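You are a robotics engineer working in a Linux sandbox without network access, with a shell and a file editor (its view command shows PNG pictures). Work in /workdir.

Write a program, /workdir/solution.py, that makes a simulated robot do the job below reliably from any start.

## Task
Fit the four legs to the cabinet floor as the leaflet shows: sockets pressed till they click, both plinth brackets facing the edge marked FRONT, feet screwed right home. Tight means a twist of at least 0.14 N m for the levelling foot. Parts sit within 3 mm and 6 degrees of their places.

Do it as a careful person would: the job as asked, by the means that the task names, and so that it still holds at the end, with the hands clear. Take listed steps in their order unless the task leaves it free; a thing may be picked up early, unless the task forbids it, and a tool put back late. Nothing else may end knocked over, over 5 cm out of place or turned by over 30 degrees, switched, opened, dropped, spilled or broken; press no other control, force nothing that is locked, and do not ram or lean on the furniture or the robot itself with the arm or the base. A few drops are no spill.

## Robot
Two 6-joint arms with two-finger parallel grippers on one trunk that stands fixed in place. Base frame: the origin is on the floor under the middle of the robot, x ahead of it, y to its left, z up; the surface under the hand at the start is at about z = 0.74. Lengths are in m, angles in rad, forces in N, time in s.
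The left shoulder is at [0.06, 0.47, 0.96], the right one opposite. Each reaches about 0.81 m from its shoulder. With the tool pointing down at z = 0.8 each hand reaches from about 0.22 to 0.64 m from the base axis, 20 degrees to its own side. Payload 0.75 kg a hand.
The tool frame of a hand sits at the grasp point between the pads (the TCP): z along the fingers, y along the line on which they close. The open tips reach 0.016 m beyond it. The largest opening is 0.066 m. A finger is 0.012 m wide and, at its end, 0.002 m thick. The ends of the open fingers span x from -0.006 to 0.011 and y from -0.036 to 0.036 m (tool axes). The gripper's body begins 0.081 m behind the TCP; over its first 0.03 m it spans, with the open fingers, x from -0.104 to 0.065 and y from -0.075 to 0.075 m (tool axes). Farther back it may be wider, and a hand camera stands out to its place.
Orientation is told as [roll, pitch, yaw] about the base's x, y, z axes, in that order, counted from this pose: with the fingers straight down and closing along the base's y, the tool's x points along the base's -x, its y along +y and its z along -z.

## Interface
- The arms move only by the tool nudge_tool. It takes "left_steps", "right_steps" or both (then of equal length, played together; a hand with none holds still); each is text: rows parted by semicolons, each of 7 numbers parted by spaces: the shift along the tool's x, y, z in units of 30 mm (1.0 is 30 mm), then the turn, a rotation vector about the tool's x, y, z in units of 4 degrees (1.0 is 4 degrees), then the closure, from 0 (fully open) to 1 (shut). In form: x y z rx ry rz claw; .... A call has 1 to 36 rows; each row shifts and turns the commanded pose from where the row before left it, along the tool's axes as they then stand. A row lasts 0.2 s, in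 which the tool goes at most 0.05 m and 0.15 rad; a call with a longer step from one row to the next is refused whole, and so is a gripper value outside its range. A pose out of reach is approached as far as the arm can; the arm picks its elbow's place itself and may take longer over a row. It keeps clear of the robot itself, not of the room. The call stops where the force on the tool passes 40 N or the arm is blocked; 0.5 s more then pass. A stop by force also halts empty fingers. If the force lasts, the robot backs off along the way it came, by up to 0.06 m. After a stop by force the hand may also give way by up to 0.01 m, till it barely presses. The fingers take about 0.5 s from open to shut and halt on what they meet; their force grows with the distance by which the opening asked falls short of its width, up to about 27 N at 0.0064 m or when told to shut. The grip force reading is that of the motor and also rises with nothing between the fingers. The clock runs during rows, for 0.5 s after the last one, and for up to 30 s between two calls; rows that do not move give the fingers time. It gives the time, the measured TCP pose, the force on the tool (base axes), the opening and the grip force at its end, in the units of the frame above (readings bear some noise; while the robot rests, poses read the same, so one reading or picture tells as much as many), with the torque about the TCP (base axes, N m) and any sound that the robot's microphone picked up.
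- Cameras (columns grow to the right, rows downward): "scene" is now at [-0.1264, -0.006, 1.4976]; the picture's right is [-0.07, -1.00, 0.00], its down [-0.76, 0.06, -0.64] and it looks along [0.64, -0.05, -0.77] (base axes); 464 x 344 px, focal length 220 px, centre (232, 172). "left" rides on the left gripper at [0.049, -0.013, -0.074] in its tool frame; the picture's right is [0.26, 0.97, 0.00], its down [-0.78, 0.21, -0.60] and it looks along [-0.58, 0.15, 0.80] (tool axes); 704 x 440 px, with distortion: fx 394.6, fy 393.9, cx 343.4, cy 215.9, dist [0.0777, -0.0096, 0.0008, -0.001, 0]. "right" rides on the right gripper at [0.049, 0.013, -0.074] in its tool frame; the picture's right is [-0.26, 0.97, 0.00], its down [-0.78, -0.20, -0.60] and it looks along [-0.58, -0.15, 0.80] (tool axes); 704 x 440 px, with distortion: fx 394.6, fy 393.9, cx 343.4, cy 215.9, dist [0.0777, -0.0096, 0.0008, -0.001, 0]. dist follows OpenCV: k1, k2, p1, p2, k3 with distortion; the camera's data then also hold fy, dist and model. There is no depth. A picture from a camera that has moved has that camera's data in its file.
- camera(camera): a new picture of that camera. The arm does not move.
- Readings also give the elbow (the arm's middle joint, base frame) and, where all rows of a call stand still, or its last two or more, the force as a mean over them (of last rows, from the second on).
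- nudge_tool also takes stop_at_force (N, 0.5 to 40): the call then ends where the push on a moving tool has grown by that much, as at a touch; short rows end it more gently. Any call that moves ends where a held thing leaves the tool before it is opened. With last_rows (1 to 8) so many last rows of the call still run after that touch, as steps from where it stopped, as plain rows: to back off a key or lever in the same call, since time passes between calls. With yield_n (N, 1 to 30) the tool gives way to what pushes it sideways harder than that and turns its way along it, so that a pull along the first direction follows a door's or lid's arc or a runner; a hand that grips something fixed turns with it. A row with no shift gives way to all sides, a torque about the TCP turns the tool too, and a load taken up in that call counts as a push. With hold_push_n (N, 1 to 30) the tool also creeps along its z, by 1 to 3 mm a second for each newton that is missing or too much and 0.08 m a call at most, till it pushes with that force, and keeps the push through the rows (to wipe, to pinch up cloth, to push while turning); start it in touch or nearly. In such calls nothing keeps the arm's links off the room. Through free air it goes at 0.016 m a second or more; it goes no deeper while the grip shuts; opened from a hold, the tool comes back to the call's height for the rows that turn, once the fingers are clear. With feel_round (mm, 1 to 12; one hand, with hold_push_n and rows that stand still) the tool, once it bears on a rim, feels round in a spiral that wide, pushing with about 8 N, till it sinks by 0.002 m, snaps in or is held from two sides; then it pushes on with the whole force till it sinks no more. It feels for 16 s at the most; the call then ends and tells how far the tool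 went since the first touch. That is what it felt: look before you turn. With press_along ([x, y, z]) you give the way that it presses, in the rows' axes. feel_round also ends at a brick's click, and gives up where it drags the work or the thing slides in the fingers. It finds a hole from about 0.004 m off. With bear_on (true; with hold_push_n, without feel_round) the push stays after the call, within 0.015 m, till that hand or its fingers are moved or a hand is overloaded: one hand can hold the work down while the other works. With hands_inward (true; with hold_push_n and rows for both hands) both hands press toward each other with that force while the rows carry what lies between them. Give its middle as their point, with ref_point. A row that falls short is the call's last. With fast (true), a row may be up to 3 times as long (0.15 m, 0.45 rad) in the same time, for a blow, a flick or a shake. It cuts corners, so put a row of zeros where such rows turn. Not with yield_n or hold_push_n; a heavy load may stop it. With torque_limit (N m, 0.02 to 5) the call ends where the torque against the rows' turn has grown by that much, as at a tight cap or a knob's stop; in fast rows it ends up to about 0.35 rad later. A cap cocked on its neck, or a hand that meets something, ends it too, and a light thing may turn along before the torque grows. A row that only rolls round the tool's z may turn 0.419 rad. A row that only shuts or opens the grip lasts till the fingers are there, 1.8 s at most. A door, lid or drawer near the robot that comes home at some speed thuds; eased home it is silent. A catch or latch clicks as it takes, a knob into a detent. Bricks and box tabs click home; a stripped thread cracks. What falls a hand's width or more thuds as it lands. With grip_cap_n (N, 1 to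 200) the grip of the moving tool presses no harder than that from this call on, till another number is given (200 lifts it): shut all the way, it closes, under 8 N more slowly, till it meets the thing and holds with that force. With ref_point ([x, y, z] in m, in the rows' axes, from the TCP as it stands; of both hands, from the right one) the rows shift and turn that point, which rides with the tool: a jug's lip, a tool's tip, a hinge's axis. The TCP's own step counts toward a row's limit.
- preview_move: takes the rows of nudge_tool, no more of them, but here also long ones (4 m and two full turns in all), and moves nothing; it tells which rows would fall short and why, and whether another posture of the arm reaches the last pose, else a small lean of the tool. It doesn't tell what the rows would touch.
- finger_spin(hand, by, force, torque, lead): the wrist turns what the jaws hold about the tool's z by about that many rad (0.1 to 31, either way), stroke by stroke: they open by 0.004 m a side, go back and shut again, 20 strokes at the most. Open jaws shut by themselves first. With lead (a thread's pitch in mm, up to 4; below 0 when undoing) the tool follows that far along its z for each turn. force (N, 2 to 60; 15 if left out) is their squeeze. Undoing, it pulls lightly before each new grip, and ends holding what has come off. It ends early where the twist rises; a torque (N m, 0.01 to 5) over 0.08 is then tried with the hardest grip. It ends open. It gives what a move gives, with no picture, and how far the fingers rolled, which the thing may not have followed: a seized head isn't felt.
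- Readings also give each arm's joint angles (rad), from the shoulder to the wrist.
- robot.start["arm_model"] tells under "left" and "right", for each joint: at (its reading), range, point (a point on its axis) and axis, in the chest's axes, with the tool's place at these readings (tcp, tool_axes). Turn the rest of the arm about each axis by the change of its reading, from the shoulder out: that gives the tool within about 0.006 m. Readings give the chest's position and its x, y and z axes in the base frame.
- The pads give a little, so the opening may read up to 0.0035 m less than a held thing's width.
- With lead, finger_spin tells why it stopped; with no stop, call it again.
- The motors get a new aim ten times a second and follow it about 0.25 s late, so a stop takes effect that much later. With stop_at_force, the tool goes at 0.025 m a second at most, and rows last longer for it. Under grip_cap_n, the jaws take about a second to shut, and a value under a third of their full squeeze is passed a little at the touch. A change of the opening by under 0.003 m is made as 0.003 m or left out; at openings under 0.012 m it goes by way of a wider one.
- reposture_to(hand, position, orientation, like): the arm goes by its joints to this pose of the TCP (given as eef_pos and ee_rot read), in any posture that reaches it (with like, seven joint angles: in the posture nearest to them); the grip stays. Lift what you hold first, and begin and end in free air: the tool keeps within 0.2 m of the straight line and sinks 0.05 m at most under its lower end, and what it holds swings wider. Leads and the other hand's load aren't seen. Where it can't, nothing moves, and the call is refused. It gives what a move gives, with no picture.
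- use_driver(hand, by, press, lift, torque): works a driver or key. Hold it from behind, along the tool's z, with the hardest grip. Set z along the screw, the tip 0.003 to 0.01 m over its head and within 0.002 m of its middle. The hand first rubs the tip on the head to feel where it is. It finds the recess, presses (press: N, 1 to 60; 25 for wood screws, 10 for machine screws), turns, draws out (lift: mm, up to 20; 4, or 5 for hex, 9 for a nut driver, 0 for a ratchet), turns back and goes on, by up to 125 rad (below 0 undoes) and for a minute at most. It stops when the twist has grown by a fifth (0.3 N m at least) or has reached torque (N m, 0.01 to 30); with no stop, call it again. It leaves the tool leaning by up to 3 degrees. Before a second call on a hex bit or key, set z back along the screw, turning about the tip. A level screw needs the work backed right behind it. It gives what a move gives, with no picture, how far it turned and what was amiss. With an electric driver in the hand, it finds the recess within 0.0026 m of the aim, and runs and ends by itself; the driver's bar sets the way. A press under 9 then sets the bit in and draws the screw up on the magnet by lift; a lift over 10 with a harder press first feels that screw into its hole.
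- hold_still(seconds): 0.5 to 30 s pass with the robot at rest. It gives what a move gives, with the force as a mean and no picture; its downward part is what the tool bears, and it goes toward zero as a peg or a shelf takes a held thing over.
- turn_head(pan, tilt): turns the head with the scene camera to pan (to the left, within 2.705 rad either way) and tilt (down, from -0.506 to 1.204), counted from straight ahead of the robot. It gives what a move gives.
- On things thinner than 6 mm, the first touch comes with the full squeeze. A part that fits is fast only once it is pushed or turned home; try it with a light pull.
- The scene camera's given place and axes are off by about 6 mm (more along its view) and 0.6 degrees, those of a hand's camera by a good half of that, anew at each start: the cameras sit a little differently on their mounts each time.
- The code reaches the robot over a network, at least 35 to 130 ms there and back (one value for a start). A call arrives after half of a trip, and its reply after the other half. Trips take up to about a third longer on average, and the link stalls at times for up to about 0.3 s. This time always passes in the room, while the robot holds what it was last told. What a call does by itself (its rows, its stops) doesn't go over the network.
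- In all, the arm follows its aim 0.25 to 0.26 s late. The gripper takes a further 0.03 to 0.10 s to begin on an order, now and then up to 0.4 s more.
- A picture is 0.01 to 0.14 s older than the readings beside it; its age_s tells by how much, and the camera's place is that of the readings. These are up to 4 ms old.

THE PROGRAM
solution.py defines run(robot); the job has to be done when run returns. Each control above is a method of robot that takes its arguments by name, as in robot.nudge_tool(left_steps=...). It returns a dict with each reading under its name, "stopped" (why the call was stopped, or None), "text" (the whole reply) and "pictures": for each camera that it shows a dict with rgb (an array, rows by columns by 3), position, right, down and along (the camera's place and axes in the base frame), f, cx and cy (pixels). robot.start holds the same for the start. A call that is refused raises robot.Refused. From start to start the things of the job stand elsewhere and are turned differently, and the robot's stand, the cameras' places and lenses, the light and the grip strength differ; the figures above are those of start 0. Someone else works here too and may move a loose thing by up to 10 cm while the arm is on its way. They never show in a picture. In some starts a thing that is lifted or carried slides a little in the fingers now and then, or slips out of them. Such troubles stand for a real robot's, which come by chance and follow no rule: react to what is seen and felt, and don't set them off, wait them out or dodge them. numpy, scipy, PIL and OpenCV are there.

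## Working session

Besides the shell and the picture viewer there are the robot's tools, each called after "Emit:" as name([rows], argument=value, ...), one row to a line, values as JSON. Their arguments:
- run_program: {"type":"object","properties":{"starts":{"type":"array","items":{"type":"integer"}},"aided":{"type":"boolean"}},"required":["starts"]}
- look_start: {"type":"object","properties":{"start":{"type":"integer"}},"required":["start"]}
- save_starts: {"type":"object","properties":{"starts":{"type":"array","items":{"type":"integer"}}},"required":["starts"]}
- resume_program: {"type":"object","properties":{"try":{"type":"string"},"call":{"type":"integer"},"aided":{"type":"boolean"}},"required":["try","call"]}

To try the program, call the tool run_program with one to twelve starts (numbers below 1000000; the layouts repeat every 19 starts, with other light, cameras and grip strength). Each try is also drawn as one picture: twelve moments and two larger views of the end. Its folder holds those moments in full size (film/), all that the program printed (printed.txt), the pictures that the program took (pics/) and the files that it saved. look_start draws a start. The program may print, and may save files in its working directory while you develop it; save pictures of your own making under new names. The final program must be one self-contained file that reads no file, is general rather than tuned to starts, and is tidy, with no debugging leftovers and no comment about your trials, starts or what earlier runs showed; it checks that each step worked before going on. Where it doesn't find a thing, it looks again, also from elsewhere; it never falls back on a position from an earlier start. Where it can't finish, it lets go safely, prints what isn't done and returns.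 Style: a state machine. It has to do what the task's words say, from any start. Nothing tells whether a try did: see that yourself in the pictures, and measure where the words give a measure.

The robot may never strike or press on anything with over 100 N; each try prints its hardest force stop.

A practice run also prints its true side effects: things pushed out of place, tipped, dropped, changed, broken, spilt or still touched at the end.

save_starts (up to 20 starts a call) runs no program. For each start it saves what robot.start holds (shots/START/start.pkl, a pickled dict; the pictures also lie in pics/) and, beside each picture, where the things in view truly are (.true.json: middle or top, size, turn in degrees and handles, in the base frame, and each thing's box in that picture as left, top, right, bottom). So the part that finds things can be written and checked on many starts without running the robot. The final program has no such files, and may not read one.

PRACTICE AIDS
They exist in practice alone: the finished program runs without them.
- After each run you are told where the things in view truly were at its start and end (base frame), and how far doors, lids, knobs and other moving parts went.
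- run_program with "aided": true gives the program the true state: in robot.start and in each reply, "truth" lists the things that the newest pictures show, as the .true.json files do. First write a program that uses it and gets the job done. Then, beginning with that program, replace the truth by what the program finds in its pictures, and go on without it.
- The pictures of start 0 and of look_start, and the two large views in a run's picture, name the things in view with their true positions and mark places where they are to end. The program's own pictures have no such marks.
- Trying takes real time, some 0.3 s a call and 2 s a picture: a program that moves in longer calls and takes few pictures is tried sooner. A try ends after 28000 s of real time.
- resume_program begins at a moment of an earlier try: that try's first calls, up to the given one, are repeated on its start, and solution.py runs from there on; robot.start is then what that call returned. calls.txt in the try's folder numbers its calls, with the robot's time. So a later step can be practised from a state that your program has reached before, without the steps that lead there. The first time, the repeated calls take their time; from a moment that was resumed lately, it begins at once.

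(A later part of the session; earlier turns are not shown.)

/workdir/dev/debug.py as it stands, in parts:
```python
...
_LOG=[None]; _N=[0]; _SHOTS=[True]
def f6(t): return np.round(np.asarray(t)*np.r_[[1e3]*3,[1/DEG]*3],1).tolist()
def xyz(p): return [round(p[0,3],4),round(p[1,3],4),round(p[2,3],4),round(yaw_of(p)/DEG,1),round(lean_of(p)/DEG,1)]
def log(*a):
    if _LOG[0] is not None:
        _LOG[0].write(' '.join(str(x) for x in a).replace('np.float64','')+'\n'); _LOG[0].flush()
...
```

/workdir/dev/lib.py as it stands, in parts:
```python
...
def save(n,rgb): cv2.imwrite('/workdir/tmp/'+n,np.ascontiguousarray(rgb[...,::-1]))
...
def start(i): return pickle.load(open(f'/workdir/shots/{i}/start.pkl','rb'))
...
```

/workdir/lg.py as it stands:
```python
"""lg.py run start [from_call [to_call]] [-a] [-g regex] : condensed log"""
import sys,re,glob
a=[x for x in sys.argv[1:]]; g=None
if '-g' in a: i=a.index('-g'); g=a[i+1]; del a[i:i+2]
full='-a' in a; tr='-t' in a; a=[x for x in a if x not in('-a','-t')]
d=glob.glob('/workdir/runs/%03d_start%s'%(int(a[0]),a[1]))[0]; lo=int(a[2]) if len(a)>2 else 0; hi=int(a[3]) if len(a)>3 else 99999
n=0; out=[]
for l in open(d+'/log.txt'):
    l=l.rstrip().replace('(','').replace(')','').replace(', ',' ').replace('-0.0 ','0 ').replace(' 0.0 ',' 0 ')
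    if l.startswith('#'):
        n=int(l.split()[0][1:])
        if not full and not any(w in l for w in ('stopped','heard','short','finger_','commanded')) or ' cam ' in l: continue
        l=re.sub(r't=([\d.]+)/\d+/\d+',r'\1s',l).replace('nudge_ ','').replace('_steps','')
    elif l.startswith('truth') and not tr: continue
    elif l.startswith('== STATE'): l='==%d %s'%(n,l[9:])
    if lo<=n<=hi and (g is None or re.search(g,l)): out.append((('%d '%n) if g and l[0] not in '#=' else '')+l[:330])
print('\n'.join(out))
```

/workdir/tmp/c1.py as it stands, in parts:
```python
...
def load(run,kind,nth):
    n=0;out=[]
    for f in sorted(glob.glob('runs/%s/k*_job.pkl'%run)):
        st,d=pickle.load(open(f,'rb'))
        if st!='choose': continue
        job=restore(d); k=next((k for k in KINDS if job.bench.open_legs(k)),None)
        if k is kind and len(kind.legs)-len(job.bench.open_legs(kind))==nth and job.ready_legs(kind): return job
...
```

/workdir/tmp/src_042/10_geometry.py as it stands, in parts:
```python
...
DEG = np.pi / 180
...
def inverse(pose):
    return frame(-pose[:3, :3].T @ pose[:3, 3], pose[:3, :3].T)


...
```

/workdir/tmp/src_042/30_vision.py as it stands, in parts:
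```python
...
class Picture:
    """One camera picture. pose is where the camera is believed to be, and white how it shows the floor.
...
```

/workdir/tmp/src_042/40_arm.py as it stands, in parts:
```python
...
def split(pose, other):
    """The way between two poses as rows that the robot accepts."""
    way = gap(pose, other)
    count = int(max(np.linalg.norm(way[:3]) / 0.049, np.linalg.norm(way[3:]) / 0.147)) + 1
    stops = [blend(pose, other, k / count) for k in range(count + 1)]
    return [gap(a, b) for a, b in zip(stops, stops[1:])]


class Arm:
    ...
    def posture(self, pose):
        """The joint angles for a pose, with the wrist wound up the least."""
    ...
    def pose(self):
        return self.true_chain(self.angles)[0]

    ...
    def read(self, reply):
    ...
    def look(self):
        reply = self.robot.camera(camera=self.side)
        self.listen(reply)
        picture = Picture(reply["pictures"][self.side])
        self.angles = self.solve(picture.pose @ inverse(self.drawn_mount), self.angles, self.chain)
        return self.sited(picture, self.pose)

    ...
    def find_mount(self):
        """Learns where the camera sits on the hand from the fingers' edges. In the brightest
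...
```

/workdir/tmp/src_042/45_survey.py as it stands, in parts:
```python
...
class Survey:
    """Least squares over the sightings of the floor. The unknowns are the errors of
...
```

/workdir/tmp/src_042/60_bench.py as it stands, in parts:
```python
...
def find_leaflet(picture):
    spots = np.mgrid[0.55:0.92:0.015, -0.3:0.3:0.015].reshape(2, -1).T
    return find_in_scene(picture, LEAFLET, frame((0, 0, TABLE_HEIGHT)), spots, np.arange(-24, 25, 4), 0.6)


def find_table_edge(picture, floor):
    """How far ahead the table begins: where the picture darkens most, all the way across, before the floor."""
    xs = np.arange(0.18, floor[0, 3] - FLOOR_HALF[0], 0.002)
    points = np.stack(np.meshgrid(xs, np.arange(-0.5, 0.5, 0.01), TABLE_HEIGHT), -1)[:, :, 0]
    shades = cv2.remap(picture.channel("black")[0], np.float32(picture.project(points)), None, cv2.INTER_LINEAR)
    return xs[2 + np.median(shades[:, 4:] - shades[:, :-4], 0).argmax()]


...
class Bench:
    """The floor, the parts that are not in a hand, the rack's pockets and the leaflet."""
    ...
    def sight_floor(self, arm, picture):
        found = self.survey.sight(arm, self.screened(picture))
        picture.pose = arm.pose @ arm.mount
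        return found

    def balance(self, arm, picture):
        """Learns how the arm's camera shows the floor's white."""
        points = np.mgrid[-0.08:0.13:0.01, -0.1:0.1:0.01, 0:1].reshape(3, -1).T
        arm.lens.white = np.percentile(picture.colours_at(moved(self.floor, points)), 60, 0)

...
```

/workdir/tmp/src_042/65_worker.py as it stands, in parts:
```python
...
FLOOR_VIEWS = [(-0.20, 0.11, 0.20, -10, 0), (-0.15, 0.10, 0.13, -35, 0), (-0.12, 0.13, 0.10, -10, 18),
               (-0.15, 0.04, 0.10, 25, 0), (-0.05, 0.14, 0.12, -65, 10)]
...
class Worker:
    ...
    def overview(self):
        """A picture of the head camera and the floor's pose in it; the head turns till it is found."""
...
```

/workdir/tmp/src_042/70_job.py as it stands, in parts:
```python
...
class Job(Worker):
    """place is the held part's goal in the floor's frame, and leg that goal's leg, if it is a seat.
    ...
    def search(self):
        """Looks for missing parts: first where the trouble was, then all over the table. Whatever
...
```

View /workdir/tmp/v113.png

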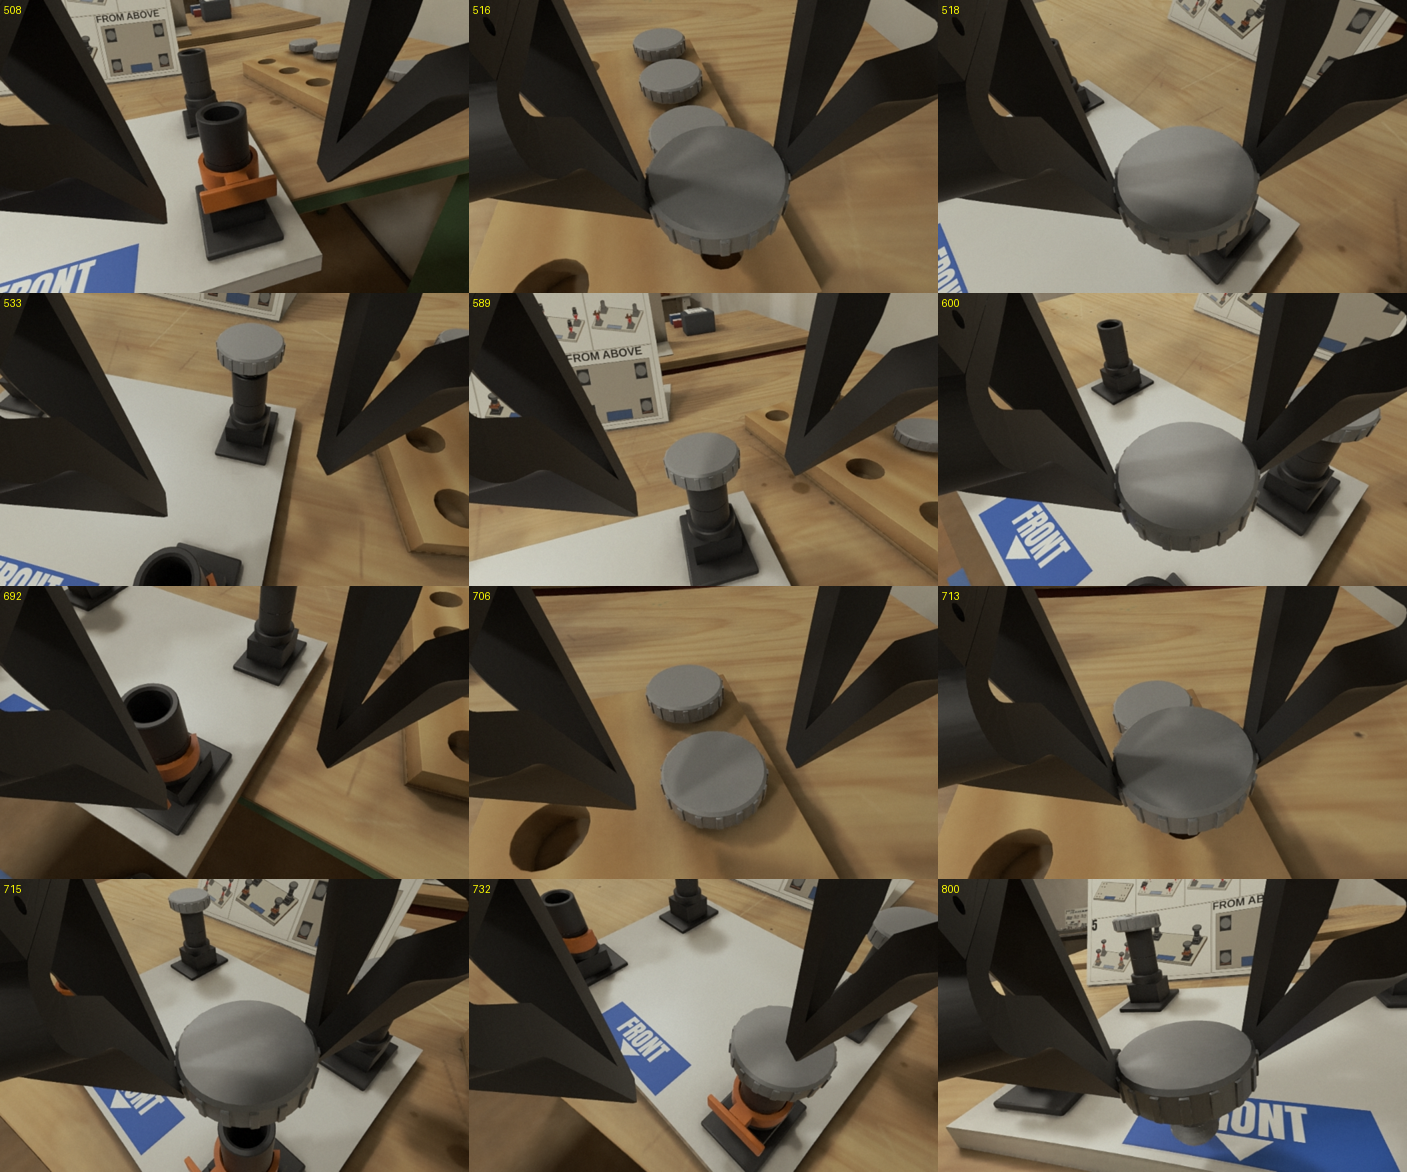

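```bash
cd /workdir && python3 - <<'EOF'
import glob,re
for f in sorted(glob.glob('runs/0[34]*_start*/log.txt')):
    t=open(f).read()
    if 'square_brackets' not in t: continue
    t=t[t.index('STATE square_brackets'):]
    out=[]
    for l in t.split('\n'):
        if l.startswith('side bracket'):
            v=re.findall(r'-?[\d.]+',l); out.append(v[-1])
        elif l.startswith('squared'): out.append('>')
    print(f[5:-8],' '.join(out),end=' | ')
EOF
```

```text
036_start7 -5.3 > -0.2 -2.0 | 037_start25 7.5 > -0.1 -3.2 > -0.3 | 037_start26 -1.6 -1.6 | 037_start28 -4.8 > 0.2 -0.3 | 037_start30 -1.9 -2.1 > -0.5 | 037_start31 -3.1 > 0.2 -0.5 | 037_start32 -2.4 > 0.2 -5.1 > -0.3 | 037_start33 -7.2 > 0.4 -2.0 > -0.2 | 037_start34 1.0 -3.4 > -0.6 | 037_start35 -2.1 > 0.3 -4.2 > -0.2 | 037_start36 -0.1 -6.3 > -0.4 | 038_start27 -3.8 > -0.2 1.7 | 038_start29 -4.0 > 0.4 -0.1 | 038_start38 -2.2 > -0.1 -3.5 > -0.3 | 038_start53 -2.9 > 0.5 -0.6 | 039_start42 -3.2 > -0.2 -0.5 | 041_start43 0.4 -5.4 > -0.9 | 041_start5 -8.4 > -0.3 2.2 > -1.1 | 042_start100 -15.6 > -16.5 > 0.0 -2.8 > -0.6 | 042_start101 -0.6 0.6 | 042_start102 -5.1 > 0.0 -2.1 > -0.4 | 042_start103 0.7 -7.9 > -0.3 | 042_start104 -3.0 > 0.2 -5.1 > -0.9 | 042_start105 -1.7 -4.2 > -1.1 | 042_start106 -2.1 > 0.4 -1.9 | 042_start107 -4.5 > 0.0 -0.8 | 042_start108 -1.5 -5.7 > -0.9 | 042_start109 -1.6 3.8 > -0.4 | 042_start110 -3.0 > 0.0 -1.0 | 042_start111 -2.1 > -0.1 -2.1 > -0.7 | 044_start112 -0.9 -3.6 > -0.4 | 044_start113 -2.6 > 0.4 -4.4 > -0.7 | 045_start113 0.1 -16.9 > -17.0 > -17.2 > -17.0 > -17.1 | 
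```

```bash
cd /workdir && cat runs/043_start112/printed.txt | head -3; ls runs/043_start112/pics/*.png | xargs -n1 basename | sed 's/.png//; s/_right/R/; s/_left/L/' | tr '\n' ' '; cat dev/seeks.py; python3 dev/seeks.py 44
```

```text
Setback: a socket did not enter its seat
Setback: a socket did not enter its seat
Setback: a socket did not enter its seat
000L 000R 000_scene 003_scene 005L 006L 009L 011L 013L 016L 020R 021R 023R 025R 028R 030R 034L 037L 039L 042L 046R 048R 051R 053L 063L 066L 087L 089L 096L 099L 1001R 1008R 1010R 1024R 1079R 1081R 1089R 1092R 1102L 1108L 1110L 111R 1124L 1174L 1176L 117R 1185L 1188R 1198R 120R 139R 158R 168R 177R 179R 196R 199L 208R 223L 230L 232L 251L 254L 260L 262L 273R 282R 284R 303R 323R 325R 333R 336R 351R 354R 361R 363R 380R 382R 388R 390R 401L 403L 409L 411L 429L 432R 440R 442R 454L 456L 462L 464L 480L 482L 489L 491L 508L 532L 538L 540L 557L 575L 584L 592L 594L 613L 630L 639L 645L 648L 664L 683L 692L 700L 702L 719L 740L 743L 750L 759L 765L 767L 777R 784R 786R 802R 804R 812R 814R 828R 880R 882R 889R 891R 901L 907L 909L 924L 976L 978L 987R import sys,glob,re,collections
res=collections.defaultdict(list)
for r in sys.argv[1:]:
  for d in sorted(glob.glob('/workdir/runs/%03d_start*'%int(r))):
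    blocks=open(d+'/log.txt').read().split('== STATE ')
    for b in blocks:
        if b.startswith('insert'):
            kind=b.split()[1]; hs=[eval(re.match(r'height (\[.*?\])',l).group(1)) for l in b.split('\n') if l.startswith('height')]
            if 'did not enter' in b: res[kind].append('X'); continue
            lim={'socket':-3.3,'tube':-7.2,'bracket':-8,'foot':-4.8}[kind]
            n=next((i+1 for i,h in enumerate(hs) if h[2]<lim),0); res[kind].append(str(n))
for k,v in res.items(): print(k,dict(sorted(collections.Counter(v).items())))
socket {'1': 2, '2': 5, '5': 1}
tube {'2': 7, '3': 1}
bracket {'0': 1, '1': 1, '2': 1, '4': 1}
foot {'1': 8}
```

```bash
cd /workdir && python3 -c "
from PIL import Image, ImageDraw
n=['120_right','139_right','158_right','179_right','540_left','557_left','575_left','594_left','613_left','648_left','702_left','719_left']
W,H=469,293
im=Image.new('RGB',(W*3,H*4))
for i,k in enumerate(n):
    p=Image.open('runs/043_start112/pics/%s.png'%k).rotate(180).resize((W,H)); ImageDraw.Draw(p).text((4,4),k,fill='yellow')
    im.paste(p,((i%3)*W,(i//3)*H))
im.save('tmp/v112.png')"; python3 lg.py 44 112 -g "insert|height|held|chosen (socket|bracket)" | awk '/chosen/{p=($3=="socket"&&$4=="right")||$3=="bracket"} p' | cut -c1-150 | head -60
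```

```text
86 chosen socket right 1.6 [0.4488 -0.0372 0.7695 133.2 0.0] tilt 8 tool 8
96 held socket 0.84 162 [-0.2 0.1 -0.6 0.4 0 0.0] 0.039
98 held socket 0.83 176 [0 -0.1 -0.1 -0.2 0.1 0.0] 0.039
==99 insert socket right -1 -1
106 height [-0.3 0.4 -3.2 0 -0.1 0.2] [2.3 3.1 0.7] 0
107 height [-0.3 0.5 -5.9 0.1 -0.2 0.2] [4.3 3.5 1.8] 0
109 height [-0.3 -0.3 2.9 0.4 -0.1 -0.1] [ 1.   1.5 14.2] 0
110 height [-0.1 -0.1 -0.3 0.3 0 -0.1] [ 3.7  3.2 23.5] 1
185 chosen socket right 1.3 [0.3841 0.0007 0.7696 -46.7 0.0] tilt 8 tool 8
195 held socket 0.92 168 [0.2 0.2 -1.1 0.2 0.1 0.3] 0.039
197 held socket 0.93 180 [0.0 0.1 -0.1 0.1 -0.1 -0.1] 0.039
==198 insert socket right 1 -1
208 height [-1.2 1.4 -2.3 -0.2 -0.4 0.1] [-0.6 -1.  -0.6] 1
209 height [-1.9 1.0 -5.6 -0.1 -0.1 0.3] [-1.1  1.5  3.5] 1
211 height [0.3 -0.1 3.4 0.1 -0.2 0.1] [ 0.5  0.6 13.7] 1
212 height [0.4 0.3 -1.1 0.2 0 0.0] [ 1.8  1.5 22.3] 2
225 held tube 0.81 197 [0.3 0.7 -1.1 0.5 0.5 0.1] 0.0307
227 held tube 0.82 188 [0.0 0 0 0 0 0.5] 0.0307
==228 insert tube right -1 -1
236 height [-0.8 -0.4 -4.1 0.1 0.1 -0.1] [ 0.6 -0.2 -0.6] 2
237 height [-1.7 -1.6 -7.9 -0.2 0 0.1] [-1.4 -1.3  0.3] 2
239 height [1.1 1.1 -1.0 0 -0.6 -0.2] [ 1.4  0.2 16.4] 2
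252 held tube 0.75 187 [0.3 0.1 -1.2 0.1 0 0.4] 0.0298
254 held tube 0.74 193 [0.0 0 -0.1 0 0 0.0] 0.0298
==255 insert tube right 1 -1
262 height [-0.9 0.3 -3.9 0.2 0.1 -0.0] [ 0.4 -0.1  1.5] 2
263 height [-1.0 0.6 -11.5 0.2 0.2 -0.0] [-2.6 -1.8 -0.2] 2
265 height [0.5 0.8 -1.3 0.4 -0.2 0.0] [ 0.3 -0.5 13.7] 2
278 held tube 0.74 178 [0 0.6 -0.9 0.9 0.4 0.2] 0.0298
280 held tube 0.84 194 [0.0 0 0 0 0 0.1] 0.0298
299 held tube 0.85 193 [0.1 0.2 -0.1 0 0.1 -0.5] 0.0307
301 held tube 0.79 182 [0 -0.1 0 -0.1 0 -0.2] 0.0307
==302 insert tube left -1 1
308 height [-0.8 0.2 -3.1 0.1 0.4 0.3] [ 2.4 -2.6  1.5] 2
309 height [-1.1 1.1 -9.1 0.2 0.9 0.2] [ 3.7 -4.6 -2.6] 2
311 height [0.4 -0.6 0.3 -0.1 -0.2 0.2] [ 3.9 -3.4 11.9] 2
325 held tube 0.77 175 [0.4 -0.6 -0.5 -0.8 0.1 -0.2] 0.0307
327 held tube 0.71 168 [0.1 0 -0.1 -0.1 0 -0.0] 0.0307
347 held tube 0.85 206 [-0.1 -0.2 0.5 -0.1 0.5 0.4] 0.0307
349 held tube 0.73 189 [0.1 0 0.0 0 -0.1 0.4] 0.0307
==350 insert tube left 1 1
357 height [-0.1 0.8 -3.8 0.2 0.2 -0.3] [ 2.2 -1.7 -0.1] 2
358 height [-1.7 0.8 -12.6 0 0.8 -0.5] [ 4.9 -3.8 -2.6] 2
360 height [1.0 -0.3 -0.3 0.2 -0.2 -0.2] [ 4.4 -2.5 13.7] 2
365 chosen bracket left 3.8 [0.6821 0.3962 0.7407 -28.1 0.0] tilt 15 tool 15
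374 held bracket 0.73 110 [1.8 0.3 0.6 0.4 -2.0 0.6] 0.0397
376 held bracket 0.69 98 [-0.1 -0.1 0 0.7 0.1 -0.2] 0.0397
376 held bracket 0.69 98 [-0.1 -0.1 0 0.7 0.1 -0.2] 0.0397
==377 insert bracket left -1 1
383 height [-2.5 2.8 -8.0 -0.7 0.7 0.2] [ 1.7 -2.  -0.5] 2
385 height [2.2 -2.1 0.4 0.6 -0.5 0.2] [ 2.5 -2.5  1.7] 2
390 chosen bracket left 16.0 [0.7232 0.2764 0.7407 20.1 0.0] tilt 29 tool 29
398 held bracket 0.89 114 [0.9 -0.1 1.3 0.2 -0.4 -0.3] 0.0464
400 held bracket 0.81 102 [0.4 0.1 -0.2 0 -0.1 -0.0] 0.0464
408 chosen bracket right 2.2 [0.4531 -0.0388 0.7587 -17.2 0.0] tilt 8 tool 8
418 held bracket 0.65 104 [0.4 -0.1 -0.7 0.1 -1.9 0.1] 0.0406
418 held bracket 0.65 104 [0.4 -0.1 -0.8 0.2 -1.9 0.2] 0.0406
420 held bracket 0.67 98 [-0.4 -0.2 1.0 -0.3 0.2 0.1] 0.0406
420 held bracket 0.67 98 [-0.3 -0.2 0.9 -0.5 0 -0.1] 0.0406
==421 insert bracket right -1 -1
```

View /workdir/tmp/v112.png

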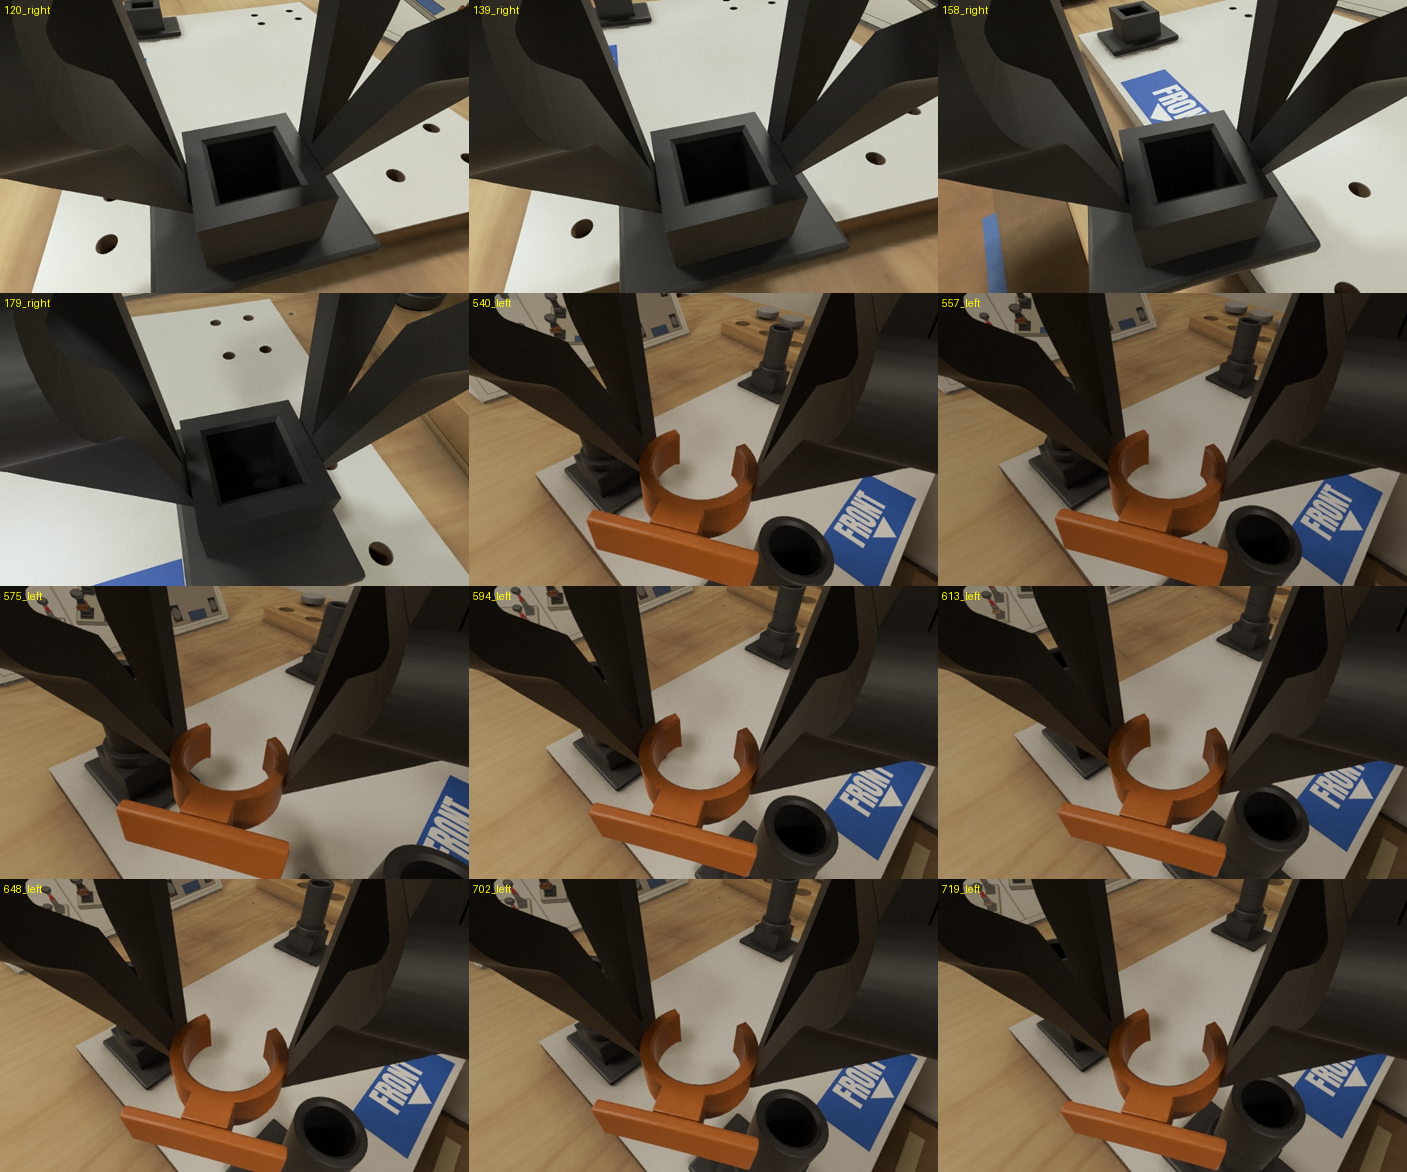

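```bash
cd /workdir && cat src/45_survey.py; cat runs/043_start112/pics/120_right.json; echo; python3 - <<'EOF'
import glob,os
cams=[l.split() for l in open('runs/043_start112/calls.txt') if 'camera' in l]
pics=sorted([os.path.basename(p)[:-4] for p in glob.glob('runs/043_start112/pics/*.png') if not os.path.basename(p).startswith('000')],key=lambda s:int(s.split('_')[0]))
print(len(cams),len(pics)); print(' '.join('%s=%s'%(c[0],p.replace('_left','L').replace('_right','R')) for c,p in zip(cams,pics)))
EOF
ls dev tmp | head -120 | tr '\n' ' '
```

```text
# ----------------------------------------------------------------------------
# Calibration of both arms on the cabinet floor, whose place is tracked with them
# ----------------------------------------------------------------------------

class Survey:
    """Least squares over the sightings of the floor. The unknowns are the errors of
    both arms, then the floor's x, y, z and yaw."""

    def __init__(self, arms, floor):
        self.arms = arms
        self.state = np.r_[np.zeros(2 * len(ERROR_SIGMA)), floor[:3, 3], yaw_of(floor)]
        self.covariance = np.diag(np.r_[ERROR_SIGMA, ERROR_SIGMA, 0, 0, 0.01, 0] ** 2)
        self.loosen(15, 3)

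    @property
    def floor(self):
        return upright(*self.state[-4:])

    def loosen(self, shift, turn, expected=None):
        """Allows for the floor having moved by about so many mm and degrees, from the expected pose if one is given."""
        if expected is not None:
            self.state[[-4, -3, -1]] = *expected[:2, 3], yaw_of(expected)
        self.covariance[[-4, -3, -1], [-4, -3, -1]] += np.square([shift / 1e3, shift / 1e3, turn * DEG])
        self.prior, self.stiffness, self.sightings = self.state.copy(), np.linalg.inv(self.covariance), []

    def slopes(self, arm, angles):
        """The floor's expected pose in the camera's frame, and its twist for each unknown."""
        tool, rates = arm.error_slopes(angles)
        floor, own = self.floor, self.arms.index(arm) * len(ERROR_SIGMA) + np.arange(len(ERROR_SIGMA))
        table = np.zeros((6, len(self.state)))
        table[:3, own] = -rates[:3] - np.cross(rates[3:].T, floor[:3, 3] - tool[:3, 3]).T
        table[3:, own] = -rates[3:]
        table[[0, 1, 2, 5], [-4, -3, -2, -1]] = 1
        return inverse(tool @ arm.mount) @ floor, np.kron(np.eye(2), floor[:3, :3].T) @ table

    def sight(self, arm, picture):
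        """Looks for the floor in the arm's newest picture and learns from it."""
        pose, table = self.slopes(arm, arm.angles)
        doubt = table @ self.covariance @ table.T
        unsure = np.trace(doubt[:3, :3]) > 1e-4
        fit = locate(picture, FLOOR, pose, 2 * doubt + doubt_of(spread(1, 1, 0.3, 0.3)), 8000 if unsure else 500)
        log("sight", arm.side, round(fit.match, 2), int(fit.support), f6(gap(inverse(pose) @ inverse(arm.mount), inverse(fit.pose) @ inverse(arm.mount))))  #dbg
        shot(picture, "floor", [(FLOOR, fit.pose)])  #dbg
        if fit.match < (0.6 if unsure else 0.75) or fit.support < 35:
            return False
        at_tool = transport(inverse(fit.pose) @ inverse(arm.mount))
        noise = at_tool @ np.diag(spread(0.5, 0.5, 0.12, 0.12) ** 2) @ at_tool.T
        weight = np.linalg.inv(np.linalg.inv(fit.information + np.eye(6)) + noise)
        self.sightings.append((arm, arm.angles, fit.pose, weight))
        for robust in (False, False, True):
            self.update(robust)
        picture.pose = arm.pose @ arm.mount
        return True

    def update(self, robust):
        normal, pull = self.stiffness.copy(), self.stiffness @ (self.prior - self.state)
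        for arm, angles, seen, weight in self.sightings:
            pose, table = self.slopes(arm, angles)
            miss = gap(pose, seen)
            trust = 1 / (1 + miss @ weight @ miss / 15) if robust else 1.0
            normal += trust * table.T @ weight @ table
            pull += trust * table.T @ weight @ miss
        self.covariance = np.linalg.inv(normal)
        self.state = self.state + self.covariance @ pull
        self.arms[0].errors, self.arms[1].errors = self.state[:-4].reshape(2, -1)
{"position": [0.4885, -0.269, 0.8921], "right": [-0.9591, 0.2803, 0.0387], "down": [0.2172, 0.6415, 0.7357], "along": [0.1814, 0.7141, -0.6762], "f": 394.6, "cx": 343.4, "cy": 215.9, "fy": 393.9, "dist": [0.0777, -0.0096, 0.0008, -0.001, 0], "model": "radial", "age_s": 0.041}
139 139
3=003_scene 5=005L 6=006L 8=009L 10=011L 12=013L 14=016L 17=020R 18=021R 20=023R 22=025R 24=028R 26=030R 29=034L 31=037L 33=039L 35=042L 38=046R 40=048R 42=051R 44=053L 52=063L 54=066L 71=087L 73=089L 79=096L 81=099L 91=111R 97=117R 99=120R 115=139R 131=158R 140=168R 148=177R 150=179R 165=196R 168=199L 176=208R 190=223L 196=230L 198=232L 216=251L 218=254L 224=260L 226=262L 236=273R 244=282R 246=284R 264=303R 282=323R 284=325R 292=333R 294=336R 309=351R 311=354R 318=361R 320=363R 336=380R 338=382R 344=388R 346=390R 356=401L 358=403L 364=409L 366=411L 383=429L 386=432R 393=440R 395=442R 406=454L 408=456L 414=462L 416=464L 431=480L 433=482L 440=489L 442=491L 458=508L 481=532L 487=538L 489=540L 505=557L 522=575L 531=584L 538=592L 540=594L 559=613L 575=630L 584=639L 590=645L 592=648L 608=664L 626=683L 635=692L 643=700L 645=702L 661=719L 682=740L 684=743L 691=750L 700=759L 706=765L 708=767L 718=777R 725=784R 727=786R 742=802R 744=804R 752=812R 754=814R 768=828R 818=880R 820=882R 827=889R 829=891R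 839=901L 845=907L 847=909L 861=924L 912=976L 914=978L 922=987R 936=1001R 943=1008R 945=1010R 959=1024R 1013=1079R 1015=1081R 1022=1089R 1025=1092R 1035=1102L 1041=1108L 1043=1110L 1057=1124L 1106=1174L 1108=1176L 1117=1185L 1120=1188R 1129=1198R
dev: __pycache__ debug.py ed.py lib.py long.py old.py parts.py seeks.py strays.py sysid.py u.py unused.py x0.py xp.py  tmp: a.py all.png b.py body.py br.py c.py c1.py c2.py cal.py caldata.pkl chaos.py e1.py e2.py e3.py e4.py e4a.py e5.py e5a.py f.py f2.py f3.py fingerfit.pkl ft.py g1.py h1.py h2.py held_tubes.pkl id1.py id2.py id3.py id4.py id5.py id6.py j.py j1.py lay.py m.png m1.py m2.png m2.py p1.py p2.py q.py rs.py rsa.py s.py s0.png s2.py scan.py sk.py solution_final_043.py sq.py src_037 src_038 src_042 src_old sv.pkl t.py t1.py t2.py t3.py t4.py t6.py t7.py t8.py t9.py tv.pkl v1.py v112.png v113.png v2.py v3.py v4.py v5.py 
```

```bash
cd /workdir && cat dev/lib.py | head -60; cat > tmp/rep.py <<'EOF'
import sys,json,glob,os,pickle
exec(open('dev/lib.py').read()) if False else None
import subprocess
src=''.join(open(f).read()+'\n' for f in sorted(glob.glob('/workdir/src/[0-9]*.py')))
exec(src+open('/workdir/dev/debug.py').read())
from PIL import Image
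class Out:
    def write(s,t): print(t,end='')
    def flush(s): pass
_LOG[0]=Out(); _SHOTS[0]=False
def keep(*a): pass
def pic(run,name):
    d=json.load(open('runs/%s/pics/%s.json'%(run,name))); d['rgb']=np.array(Image.open('runs/%s/pics/%s.png'%(run,name)).convert('RGB')); return d
def names(run): return sorted([os.path.basename(p)[:-4] for p in glob.glob('runs/%s/pics/*.png'%run) if not os.path.basename(p).startswith('000')],key=lambda s:int(s.split('_')[0]))
class Fake:
    def __init__(s,run,rawrun):
        s.run=run; s.start=pickle.load(open('runs/%s/raw.pkl'%rawrun,'rb'))[2]
        s.start['pictures']={h:pic(run,'000_'+h) for h in('left','right','scene')}; s.q=names(run)
    def camera(s,camera):
        n=s.q.pop(0); assert n.endswith(camera),n; s.last=n; return {'text':'','pictures':{camera:pic(s.run,n)}}
def prime(arm,r):
    p=Picture(pic(r.run,r.q[0])); arm.angles=arm.posture(p.pose@inverse(arm.drawn_mount))
def surveyed(run,rawrun):
    r=Fake(run,rawrun); job=Job(r); picture,floor=job.overview()
    job.bench=bench=Bench(Survey(job.arms,floor),find_leaflet(picture),find_table_edge(picture,floor))
    for arm in job.arms:
        mounted=False
        for view in FLOOR_VIEWS:
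            prime(arm,r); mounted=mounted or arm.find_mount(); picture=arm.look(); bench.sight_floor(arm,picture)
            if view is FLOOR_VIEWS[0]: bench.balance(arm,picture)
    return job
if __name__=='__main__':
    for run in ('043_start112','044_start112'):
        print(run); job=surveyed(run,'044_start112'); print(xyz(job.bench.floor))
        for a in job.arms: print(np.round(a.errors[:6]/DEG,2),f6(a.errors[6:12]),a.errors[12:16].round(3),f6(a.errors[16:]))
EOF
python3 tmp/rep.py
```

```text
import glob, os, sys, pickle, json, time
import numpy as np, cv2
from scipy.spatial import ConvexHull
from scipy.spatial.transform import Rotation
from scipy.optimize import least_squares
np.set_printoptions(precision=4,suppress=True,linewidth=170)
for _f in sorted(glob.glob('/workdir/src/[0-9]*.py')):
    exec(compile(open(_f).read(),_f,'exec'),globals())
    if _f.endswith('10_geometry.py'): exec(open('/workdir/dev/debug.py').read(),globals())
def save(n,rgb): cv2.imwrite('/workdir/tmp/'+n,np.ascontiguousarray(rgb[...,::-1]))
def readpose(r,h): return frame(r[h+'_eef_pos'],Rotation.from_euler('xyz',r[h+'_ee_rot']).as_matrix()@TOOL_DOWN)
def draw(pic,items,scale=1,gamma=0.6,flip=True):
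    im=(255*(pic.rgb/255.)**gamma).astype(np.uint8)
    im=cv2.resize(im,None,fx=scale,fy=scale,interpolation=cv2.INTER_CUBIC)
    for shape,pose,*col in items:
        o=Outline(pic,shape,pose)
        for p,s in zip(o.pixels,o.sides):
            q=(p+0.5)*scale-0.5
            cv2.circle(im,(int(q[0]*16),int(q[1]*16)),int(12*max(1,scale/2)),col[0] if col else ((255,0,0) if s else (0,255,255)),-1,cv2.LINE_AA,4)
    return np.ascontiguousarray(im[::-1,::-1]) if flip else im
def sheet(ims,cols,name='m.png',labels=None):
    H=max(i.shape[0] for i in ims);W=max(i.shape[1] for i in ims)
    ims=[np.ascontiguousarray(np.pad(i,((0,H-i.shape[0]),(0,W-i.shape[1]),(0,0)))) for i in ims]
    if labels:
        for i,l in zip(ims,labels): cv2.putText(i,str(l),(4,14),0,0.5,(255,255,0),1)
    while len(ims)%cols: ims.append(ims[0]*0)
    save(name,np.vstack([np.hstack(ims[i:i+cols]) for i in range(0,len(ims),cols)]))
def start(i): return pickle.load(open(f'/workdir/shots/{i}/start.pkl','rb'))
def truth(i):
    th={}
    for c in ['scene','left','right']:
        for t in json.load(open(f'/workdir/shots/{i}/pics/000_{c}.true.json'))['things']:
            th[(t['name'],tuple(t['centre']))]=t
    return list(th.values())
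def calibrate(build,params,free,views,sigma,iters=4,reach=3,pri=0.003):
    """views: list of [picture, pose]; fits the free params of build(params) with a pose per view."""
    params=dict(params); p0=dict(params)
    for it in range(iters):
        shape=build(**params); alt=[build(**{**params,k:params[k]+1e-5}) for k in free]
        H=np.eye(len(free))/pri**2; g=np.array([p0[k]-params[k] for k in free])/pri**2; rs=[]
        for v in views:
            pic=v[0]; f=refine(pic,shape,v[1],doubt_of(sigma),reaches=(5,3,2) if it==0 else (3,2)); v[1]=pose=f.pose
            o=Outline(pic,shape,pose)
            if len(o.points)<8: continue
            off,w=find_edges(pic,shape.colour,o,reach)
            px,J=pose_slopes(pic,pose,o.points,o.normals)
            eye=inverse(pose)[:3,3]
            A=np.stack([np.sum((pic.pixels(moved(pose,a.samples(eye)[0][o.index]))-px)*o.normals,1)/1e-5 for a in alt],1)
            w=w/(1+(off/(0.5*reach))**2)**2
            Hjj=J.T@(J*w[:,None])+np.diag(sigma**-2.); Hja=J.T@(A*w[:,None])
            H+=A.T@(A*w[:,None])-Hja.T@np.linalg.solve(Hjj,Hja); g+=A.T@(w*off)-Hja.T@np.linalg.solve(Hjj,J.T@(w*off))
            rs.append(np.sqrt((w*off**2).sum()/w.sum()))
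        d=np.linalg.solve(H,g)
        for k,x in zip(free,d): params[k]+=x
    sd=np.sqrt(np.diag(np.linalg.inv(H)))
    print('rms %.2f'%np.mean(rs),' '.join('%s=%.2f(%.2f)'%(k,params[k]*1e3,s*1e3) for k,s in zip(free,sd)))
    return params
def load_pic(path):
    d=json.load(open(path[:-4]+'.json')); d['rgb']=cv2.imread(path)[...,::-1]; return d

043_start112
scene [(0.73), (0.73), (0.46), (0.22)] [(0.553), (-0.0373), (0.7557), (-2.2), (0.5)]
scene [(0.96), (0.66), (0.59), (0.89)] [(0.7579), (-0.0438), (0.7413), (3.3), (0.4)]
mount left 0.99 [-2.4, -1.9, -5.8, 0.3, 0.1, -0.2]
sight left 0.99 316 [-3.2, 0.3, -0.9, 3.0, 2.1, -2.8]
sight left 0.99 321 [-0.0, -1.1, -0.2, -0.0, -0.0, -0.0]
sight left 0.97 229 [-0.3, 0.1, -0.6, -0.1, -0.0, 0.0]
sight left 0.99 284 [-0.2, 0.2, 0.1, -0.0, -0.0, -0.1]
sight left 0.98 290 [-0.8, -0.7, -0.3, -0.0, -0.1, 0.0]
mount right 0.99 [2.8, -2.7, 2.6, 0.1, -0.0, -0.2]
sight right 0.99 296 [0.9, -4.6, 2.0, 2.1, -1.0, 0.6]
sight right 0.98 326 [-0.4, 0.8, -0.5, -0.0, 0.1, 0.0]
sight right 0.98 210 [-0.6, -0.8, -0.5, 0.1, -0.1, 0.0]
sight right 0.98 271 [0.8, -0.9, 0.4, 0.0, 0.0, -0.0]
sight right 0.97 283 [-0.1, 0.4, -0.3, 0.1, 0.1, -0.1]
[np.float64(0.5493), np.float64(-0.0388), np.float64(0.7583), np.float64(-1.7), np.float64(0.0)]
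[-0.93 -0.21  0.04  3.61 -0.47  1.86] [-0.7, -0.1, 0.2, -0.0, 0.0, -0.0] [ 0.003  0.005 -0.004 -0.005] [0.1, 0.2, 0.1, -0.0, -0.1, 0.0]
[ 0.59 -0.04 -0.14 -2.14  0.43  1.6 ] [-0.7, -0.3, 0.5, 0.0, 0.0, 0.0] [ 0.004  0.005 -0.004  0.002] [-0.1, -0.2, -0.1, -0.2, -0.1, 0.0]
044_start112
scene [(0.73), (0.73), (0.46), (0.22)] [(0.553), (-0.0373), (0.7556), (-2.2), (0.5)]
scene [(0.96), (0.66), (0.59), (0.89)] [(0.7578), (-0.0438), (0.7413), (3.3), (0.4)]
mount left 0.99 [-2.4, -1.9, -5.8, 0.3, 0.1, -0.2]
sight left 0.99 317 [-3.0, 0.4, -1.1, 3.0, 2.1, -2.9]
sight left 0.99 320 [-0.5, -1.1, -0.2, 0.0, -0.0, -0.0]
sight left 0.97 232 [0.2, 0.6, -0.4, -0.2, -0.0, 0.1]
sight left 0.99 281 [0.1, 0.3, 0.3, -0.0, -0.0, -0.1]
sight left 0.98 289 [-0.6, -0.5, -0.1, -0.0, -0.1, 0.0]
mount right 0.99 [2.8, -2.7, 2.6, 0.1, -0.0, -0.2]
sight right 0.99 304 [1.1, -4.1, 1.5, 2.1, -1.0, 0.7]
sight right 0.98 326 [-0.3, 0.6, -0.4, -0.0, 0.0, 0.0]
sight right 0.98 210 [-0.3, -0.5, -0.4, 0.1, -0.1, 0.0]
sight right 0.98 273 [0.6, -0.9, 0.0, 0.0, 0.0, -0.0]
sight right 0.97 285 [-0.1, 0.4, -0.3, 0.1, 0.1, -0.1]
[np.float64(0.5492), np.float64(-0.0387), np.float64(0.7587), np.float64(-1.7), np.float64(0.0)]
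[-0.93 -0.21  0.14  3.63 -0.44  1.85] [-0.6, 0.1, -0.0, -0.0, -0.0, -0.0] [ 0.001  0.001 -0.006 -0.001] [0.1, 0.1, 0.1, -0.0, -0.0, 0.0]
[ 0.61 -0.01 -0.1  -2.18  0.44  1.65] [-0.6, -0.2, 0.3, 0.0, 0.0, 0.0] [ 0.001  0.004 -0.002 -0.001] [-0.1, -0.1, -0.1, -0.2, -0.1, 0.0]
```

```bash
cd /workdir && cat > dev/seek2.py <<'EOF'
import sys,glob,re,collections,numpy as np
rows=[]
for r in sys.argv[2:]:
  for d in sorted(glob.glob('/workdir/runs/%03d_start*'%int(r))):
    for b in open(d+'/log.txt').read().split('== STATE '):
        if b.startswith('insert '+sys.argv[1]):
            side=b.split()[2]; leg=b.split('\n')[0].split(side)[1].strip(); L=b.split('\n')
            hs=[eval(re.match(r'height (\[.*?\])',l).group(1)) for l in L if l.startswith('height')]
            if not hs: continue
            pos=[np.array(eval(re.search(r'(\[0\.\d+, -?[\d.e-]+, 0\.\d+\])',l).group(1))) for l in L if l.startswith('#') and 'nudge' in l]
            lu=[l for l in L if l.startswith('line_up')]
            lim={'socket':-3.3,'tube':-7.2,'bracket':-8,'foot':-4.8}[sys.argv[1]]
            n=next((i+1 for i,h in enumerate(hs) if h[2]<lim),0)
            if 'did not enter' in b: n=9
            rad=pos[0][:2]-(0.06,0.47 if side=='left' else -0.47); rad/=np.linalg.norm(rad); tan=np.array([-rad[1],rad[0]])
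            f=lambda h:'(%4.1f %4.1f %4.1f)'%(np.dot(h[:2],rad),np.dot(h[:2],tan),h[2])
            rows.append((side,leg,n,d[-8:],' '.join(f(h) for h in hs[:(n if n<9 else 7)]), hs[min(n,len(hs))-1][5]))
for r in sorted(rows):
    if r[2]>=3: print(*r)
for k in sorted({r[:2] for r in rows}): print(k,dict(sorted(collections.Counter(r[2] for r in rows if r[:2]==k).items())))
EOF
python3 dev/seek2.py socket 37 38 42 44; python3 dev/seek2.py bracket 37 38 42 44;  python3 dev/seek2.py tube 37 38 42 44 | tail -8; python3 dev/seek2.py foot 37 38 42 44 | tail -8
```

```text
left (-1, 1) 3 _start53 (-1.9 -0.2 -1.6) (-1.1 -0.1 -1.7) ( 0.0  0.4 -4.9) -0.2
left (1, 1) 4 _start38 (-1.5  0.6 -1.3) (-1.1 -0.2 -1.2) (-0.8 -0.4 -1.3) (-3.3  0.9 -6.3) -0.9
right (-1, -1) 3 start104 (-1.1 -1.3 -1.3) (-0.3 -0.2 -2.5) (-1.2 -0.3 -5.3) 0.1
right (-1, -1) 3 start105 (-2.0  0.6 -0.8) (-0.2  0.2 -1.9) (-1.3  0.1 -6.5) 0.0
right (-1, -1) 4 _start26 (-1.9  0.3 -0.9) (-3.1  1.5 -0.9) (-3.0  1.7 -1.1) (-3.1  0.0 -4.0) -0.1
right (-1, -1) 5 start106 (-1.4 -0.8 -0.8) (-1.6 -1.1 -0.9) (-1.7 -0.8 -0.9) (-2.6 -1.4 -0.7) (-1.5  0.7 -4.7) 0.4
right (-1, -1) 5 start113 (-1.7 -0.8 -0.8) (-3.6 -0.2 -0.6) (-4.2 -0.4 -0.8) (-3.2  1.1 -1.6) (-3.0  1.7 -7.2) 0.2
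right (-1, -1) 6 _start25 (-0.9  1.1 -0.9) (-2.9  2.4 -0.8) (-4.0  1.9 -1.1) (-4.0  2.4 -1.1) (-3.8  0.3 -1.2) (-4.6  0.5 -6.3) -0.3
right (1, -1) 3 _start31 (-1.1 -1.1 -1.5) (-1.1 -1.3 -2.6) (-1.7 -1.1 -5.8) 0.3
right (1, -1) 5 _start32 (-0.3 -0.0 -1.8) ( 0.1  0.6 -1.8) ( 0.1  0.3 -2.0) ( 1.1  0.7 -1.9) (-1.7 -0.6 -7.8) 0.8
right (1, -1) 6 _start53 (-1.5  1.3 -0.8) (-2.9  1.5 -0.9) (-2.6  1.7 -1.0) (-2.1  1.9 -1.1) (-2.7  1.0 -1.1) (-4.8  0.2 -6.4) -0.4
right (1, -1) 6 start102 (-0.5 -1.4 -0.7) (-1.3 -1.5 -0.9) (-0.9 -1.3 -1.0) (-2.5 -0.5 -1.1) (-0.6  1.9 -1.3) (-3.5  1.6 -6.8) -0.4
right (1, -1) 7 start106 (-1.3 -0.3 -0.7) (-2.2  0.3 -1.0) (-2.7  0.8 -1.4) (-3.5  1.2 -1.9) (-3.3  1.5 -2.4) (-2.6  0.1 -2.9) (-6.4  0.5 -9.5) 1.6
right (1, -1) 7 start108 (-0.8 -0.3 -1.0) (-2.2 -0.2 -1.0) (-2.5 -0.6 -0.9) (-2.6 -1.8 -1.2) (-1.4 -0.3 -1.0) (-1.2 -0.9 -1.3) (-3.2  2.3 -4.3) 1.4
right (1, -1) 7 start109 (-2.7 -0.2 -1.2) (-2.6 -0.6 -1.4) (-2.4 -0.6 -1.6) (-3.2 -0.5 -1.7) (-3.2  0.7 -2.0) (-2.5 -0.2 -2.2) (-4.3  1.3 -7.8) 1.4
('left', '(-1, 1)') {1: 15, 2: 14, 3: 1}
('left', '(1, 1)') {0: 2, 1: 16, 2: 10, 4: 1}
('right', '(-1, -1)') {1: 10, 2: 14, 3: 2, 4: 1, 5: 2, 6: 1}
('right', '(1, -1)') {0: 1, 1: 12, 2: 9, 3: 1, 5: 1, 6: 2, 7: 3}
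right (-1, -1) 3 _start28 (-3.9 -1.0 -3.4) (-5.2 -0.6 -7.6) (-5.2 -0.1 -14.6) 0.1
right (-1, -1) 3 _start36 (-3.5 -0.6 -3.1) (-5.0 -0.7 -7.0) (-5.1 -0.1 -12.0) -0.3
right (-1, -1) 3 _start53 (-0.4 -0.0 -1.8) (-0.3 -1.4 -5.8) (-3.0 -0.5 -13.5) -0.2
right (-1, -1) 3 start109 (-1.8 -0.5 -2.0) (-3.3 -1.0 -6.6) (-4.3 -0.9 -13.3) 0.1
right (-1, -1) 4 start112 ( 0.5  0.1  1.0) (-1.5  0.8 -1.7) (-2.6 -0.1 -6.2) (-3.7 -0.2 -13.0) -0.3
right (-1, -1) 5 start102 ( 0.8  0.4  1.1) (-0.2 -1.5 -0.6) ( 0.1 -1.2 -0.7) (-3.2  0.2 -7.3) (-3.3 -0.6 -13.8) 0.3
right (-1, -1) 9 start104 (-1.5 -1.6 -0.6) (-2.3 -1.8 -1.0) (-2.0 -1.1 -2.3) (-1.6  0.5 -2.8) (-0.9  0.9 -2.9) (-1.9  1.1 -3.0) (-1.3  1.6 -3.5) 0.1
right (-1, -1) 9 start109 (-1.2 -0.4  0.2) (-1.6  0.7  0.1) (-1.9  0.5 -0.0) (-1.9 -0.0 -0.2) (-0.9 -0.1 -0.1) (-1.2 -1.5 -0.3) (-1.4 -0.8 -0.2) 0.0
right (-1, -1) 9 start109 (-2.4 -2.2  0.1) (-2.3 -1.6  0.0) (-2.2 -1.5  0.0) (-2.6 -2.1 -0.4) (-1.9 -2.2 -0.3) (-3.2 -1.9 -0.4) (-2.9 -1.8 -0.4) 0.1
('left', '(-1, 1)') {0: 2, 1: 13, 2: 13}
('right', '(-1, -1)') {2: 22, 3: 4, 4: 1, 5: 1, 9: 3}
right (1, -1) 3 _start25 (-1.4 -1.2 -1.6) (-1.4  0.3 -6.2) (-3.4 -0.0 -14.4) 0.0
right (1, -1) 3 _start33 (-2.5 -1.2 -1.4) (-2.9 -1.1 -6.4) (-4.8 -0.7 -14.5) -0.1
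right (1, -1) 3 start104 (-2.1 -1.0 -1.9) (-1.2 -1.2 -3.3) (-4.8  0.7 -14.2) -0.1
('left', '(-1, 1)') {2: 23, 3: 2}
('left', '(1, 1)') {0: 1, 1: 5, 2: 20, 5: 1, 6: 1, 9: 10}
('right', '(-1, -1)') {2: 18, 3: 10, 6: 1}
('right', '(-1, 1)') {1: 2, 2: 2}
('right', '(1, -1)') {0: 1, 1: 7, 2: 18, 3: 3}
left (-1, 1) 3 _start36 ( 2.6  0.6  1.1) ( 1.0  0.3 -3.1) ( 0.7  0.5 -8.4) -0.3
right (-1, -1) 3 _start28 ( 2.0 -2.3  0.7) (-2.1 -0.9 -3.8) (-4.3 -0.5 -10.5) -0.1
('left', '(-1, 1)') {1: 23, 3: 1}
('left', '(1, 1)') {1: 28}
('right', '(-1, -1)') {1: 17, 2: 10, 3: 1}
('right', '(-1, 1)') {1: 4}
('right', '(1, -1)') {1: 23, 2: 5}
```

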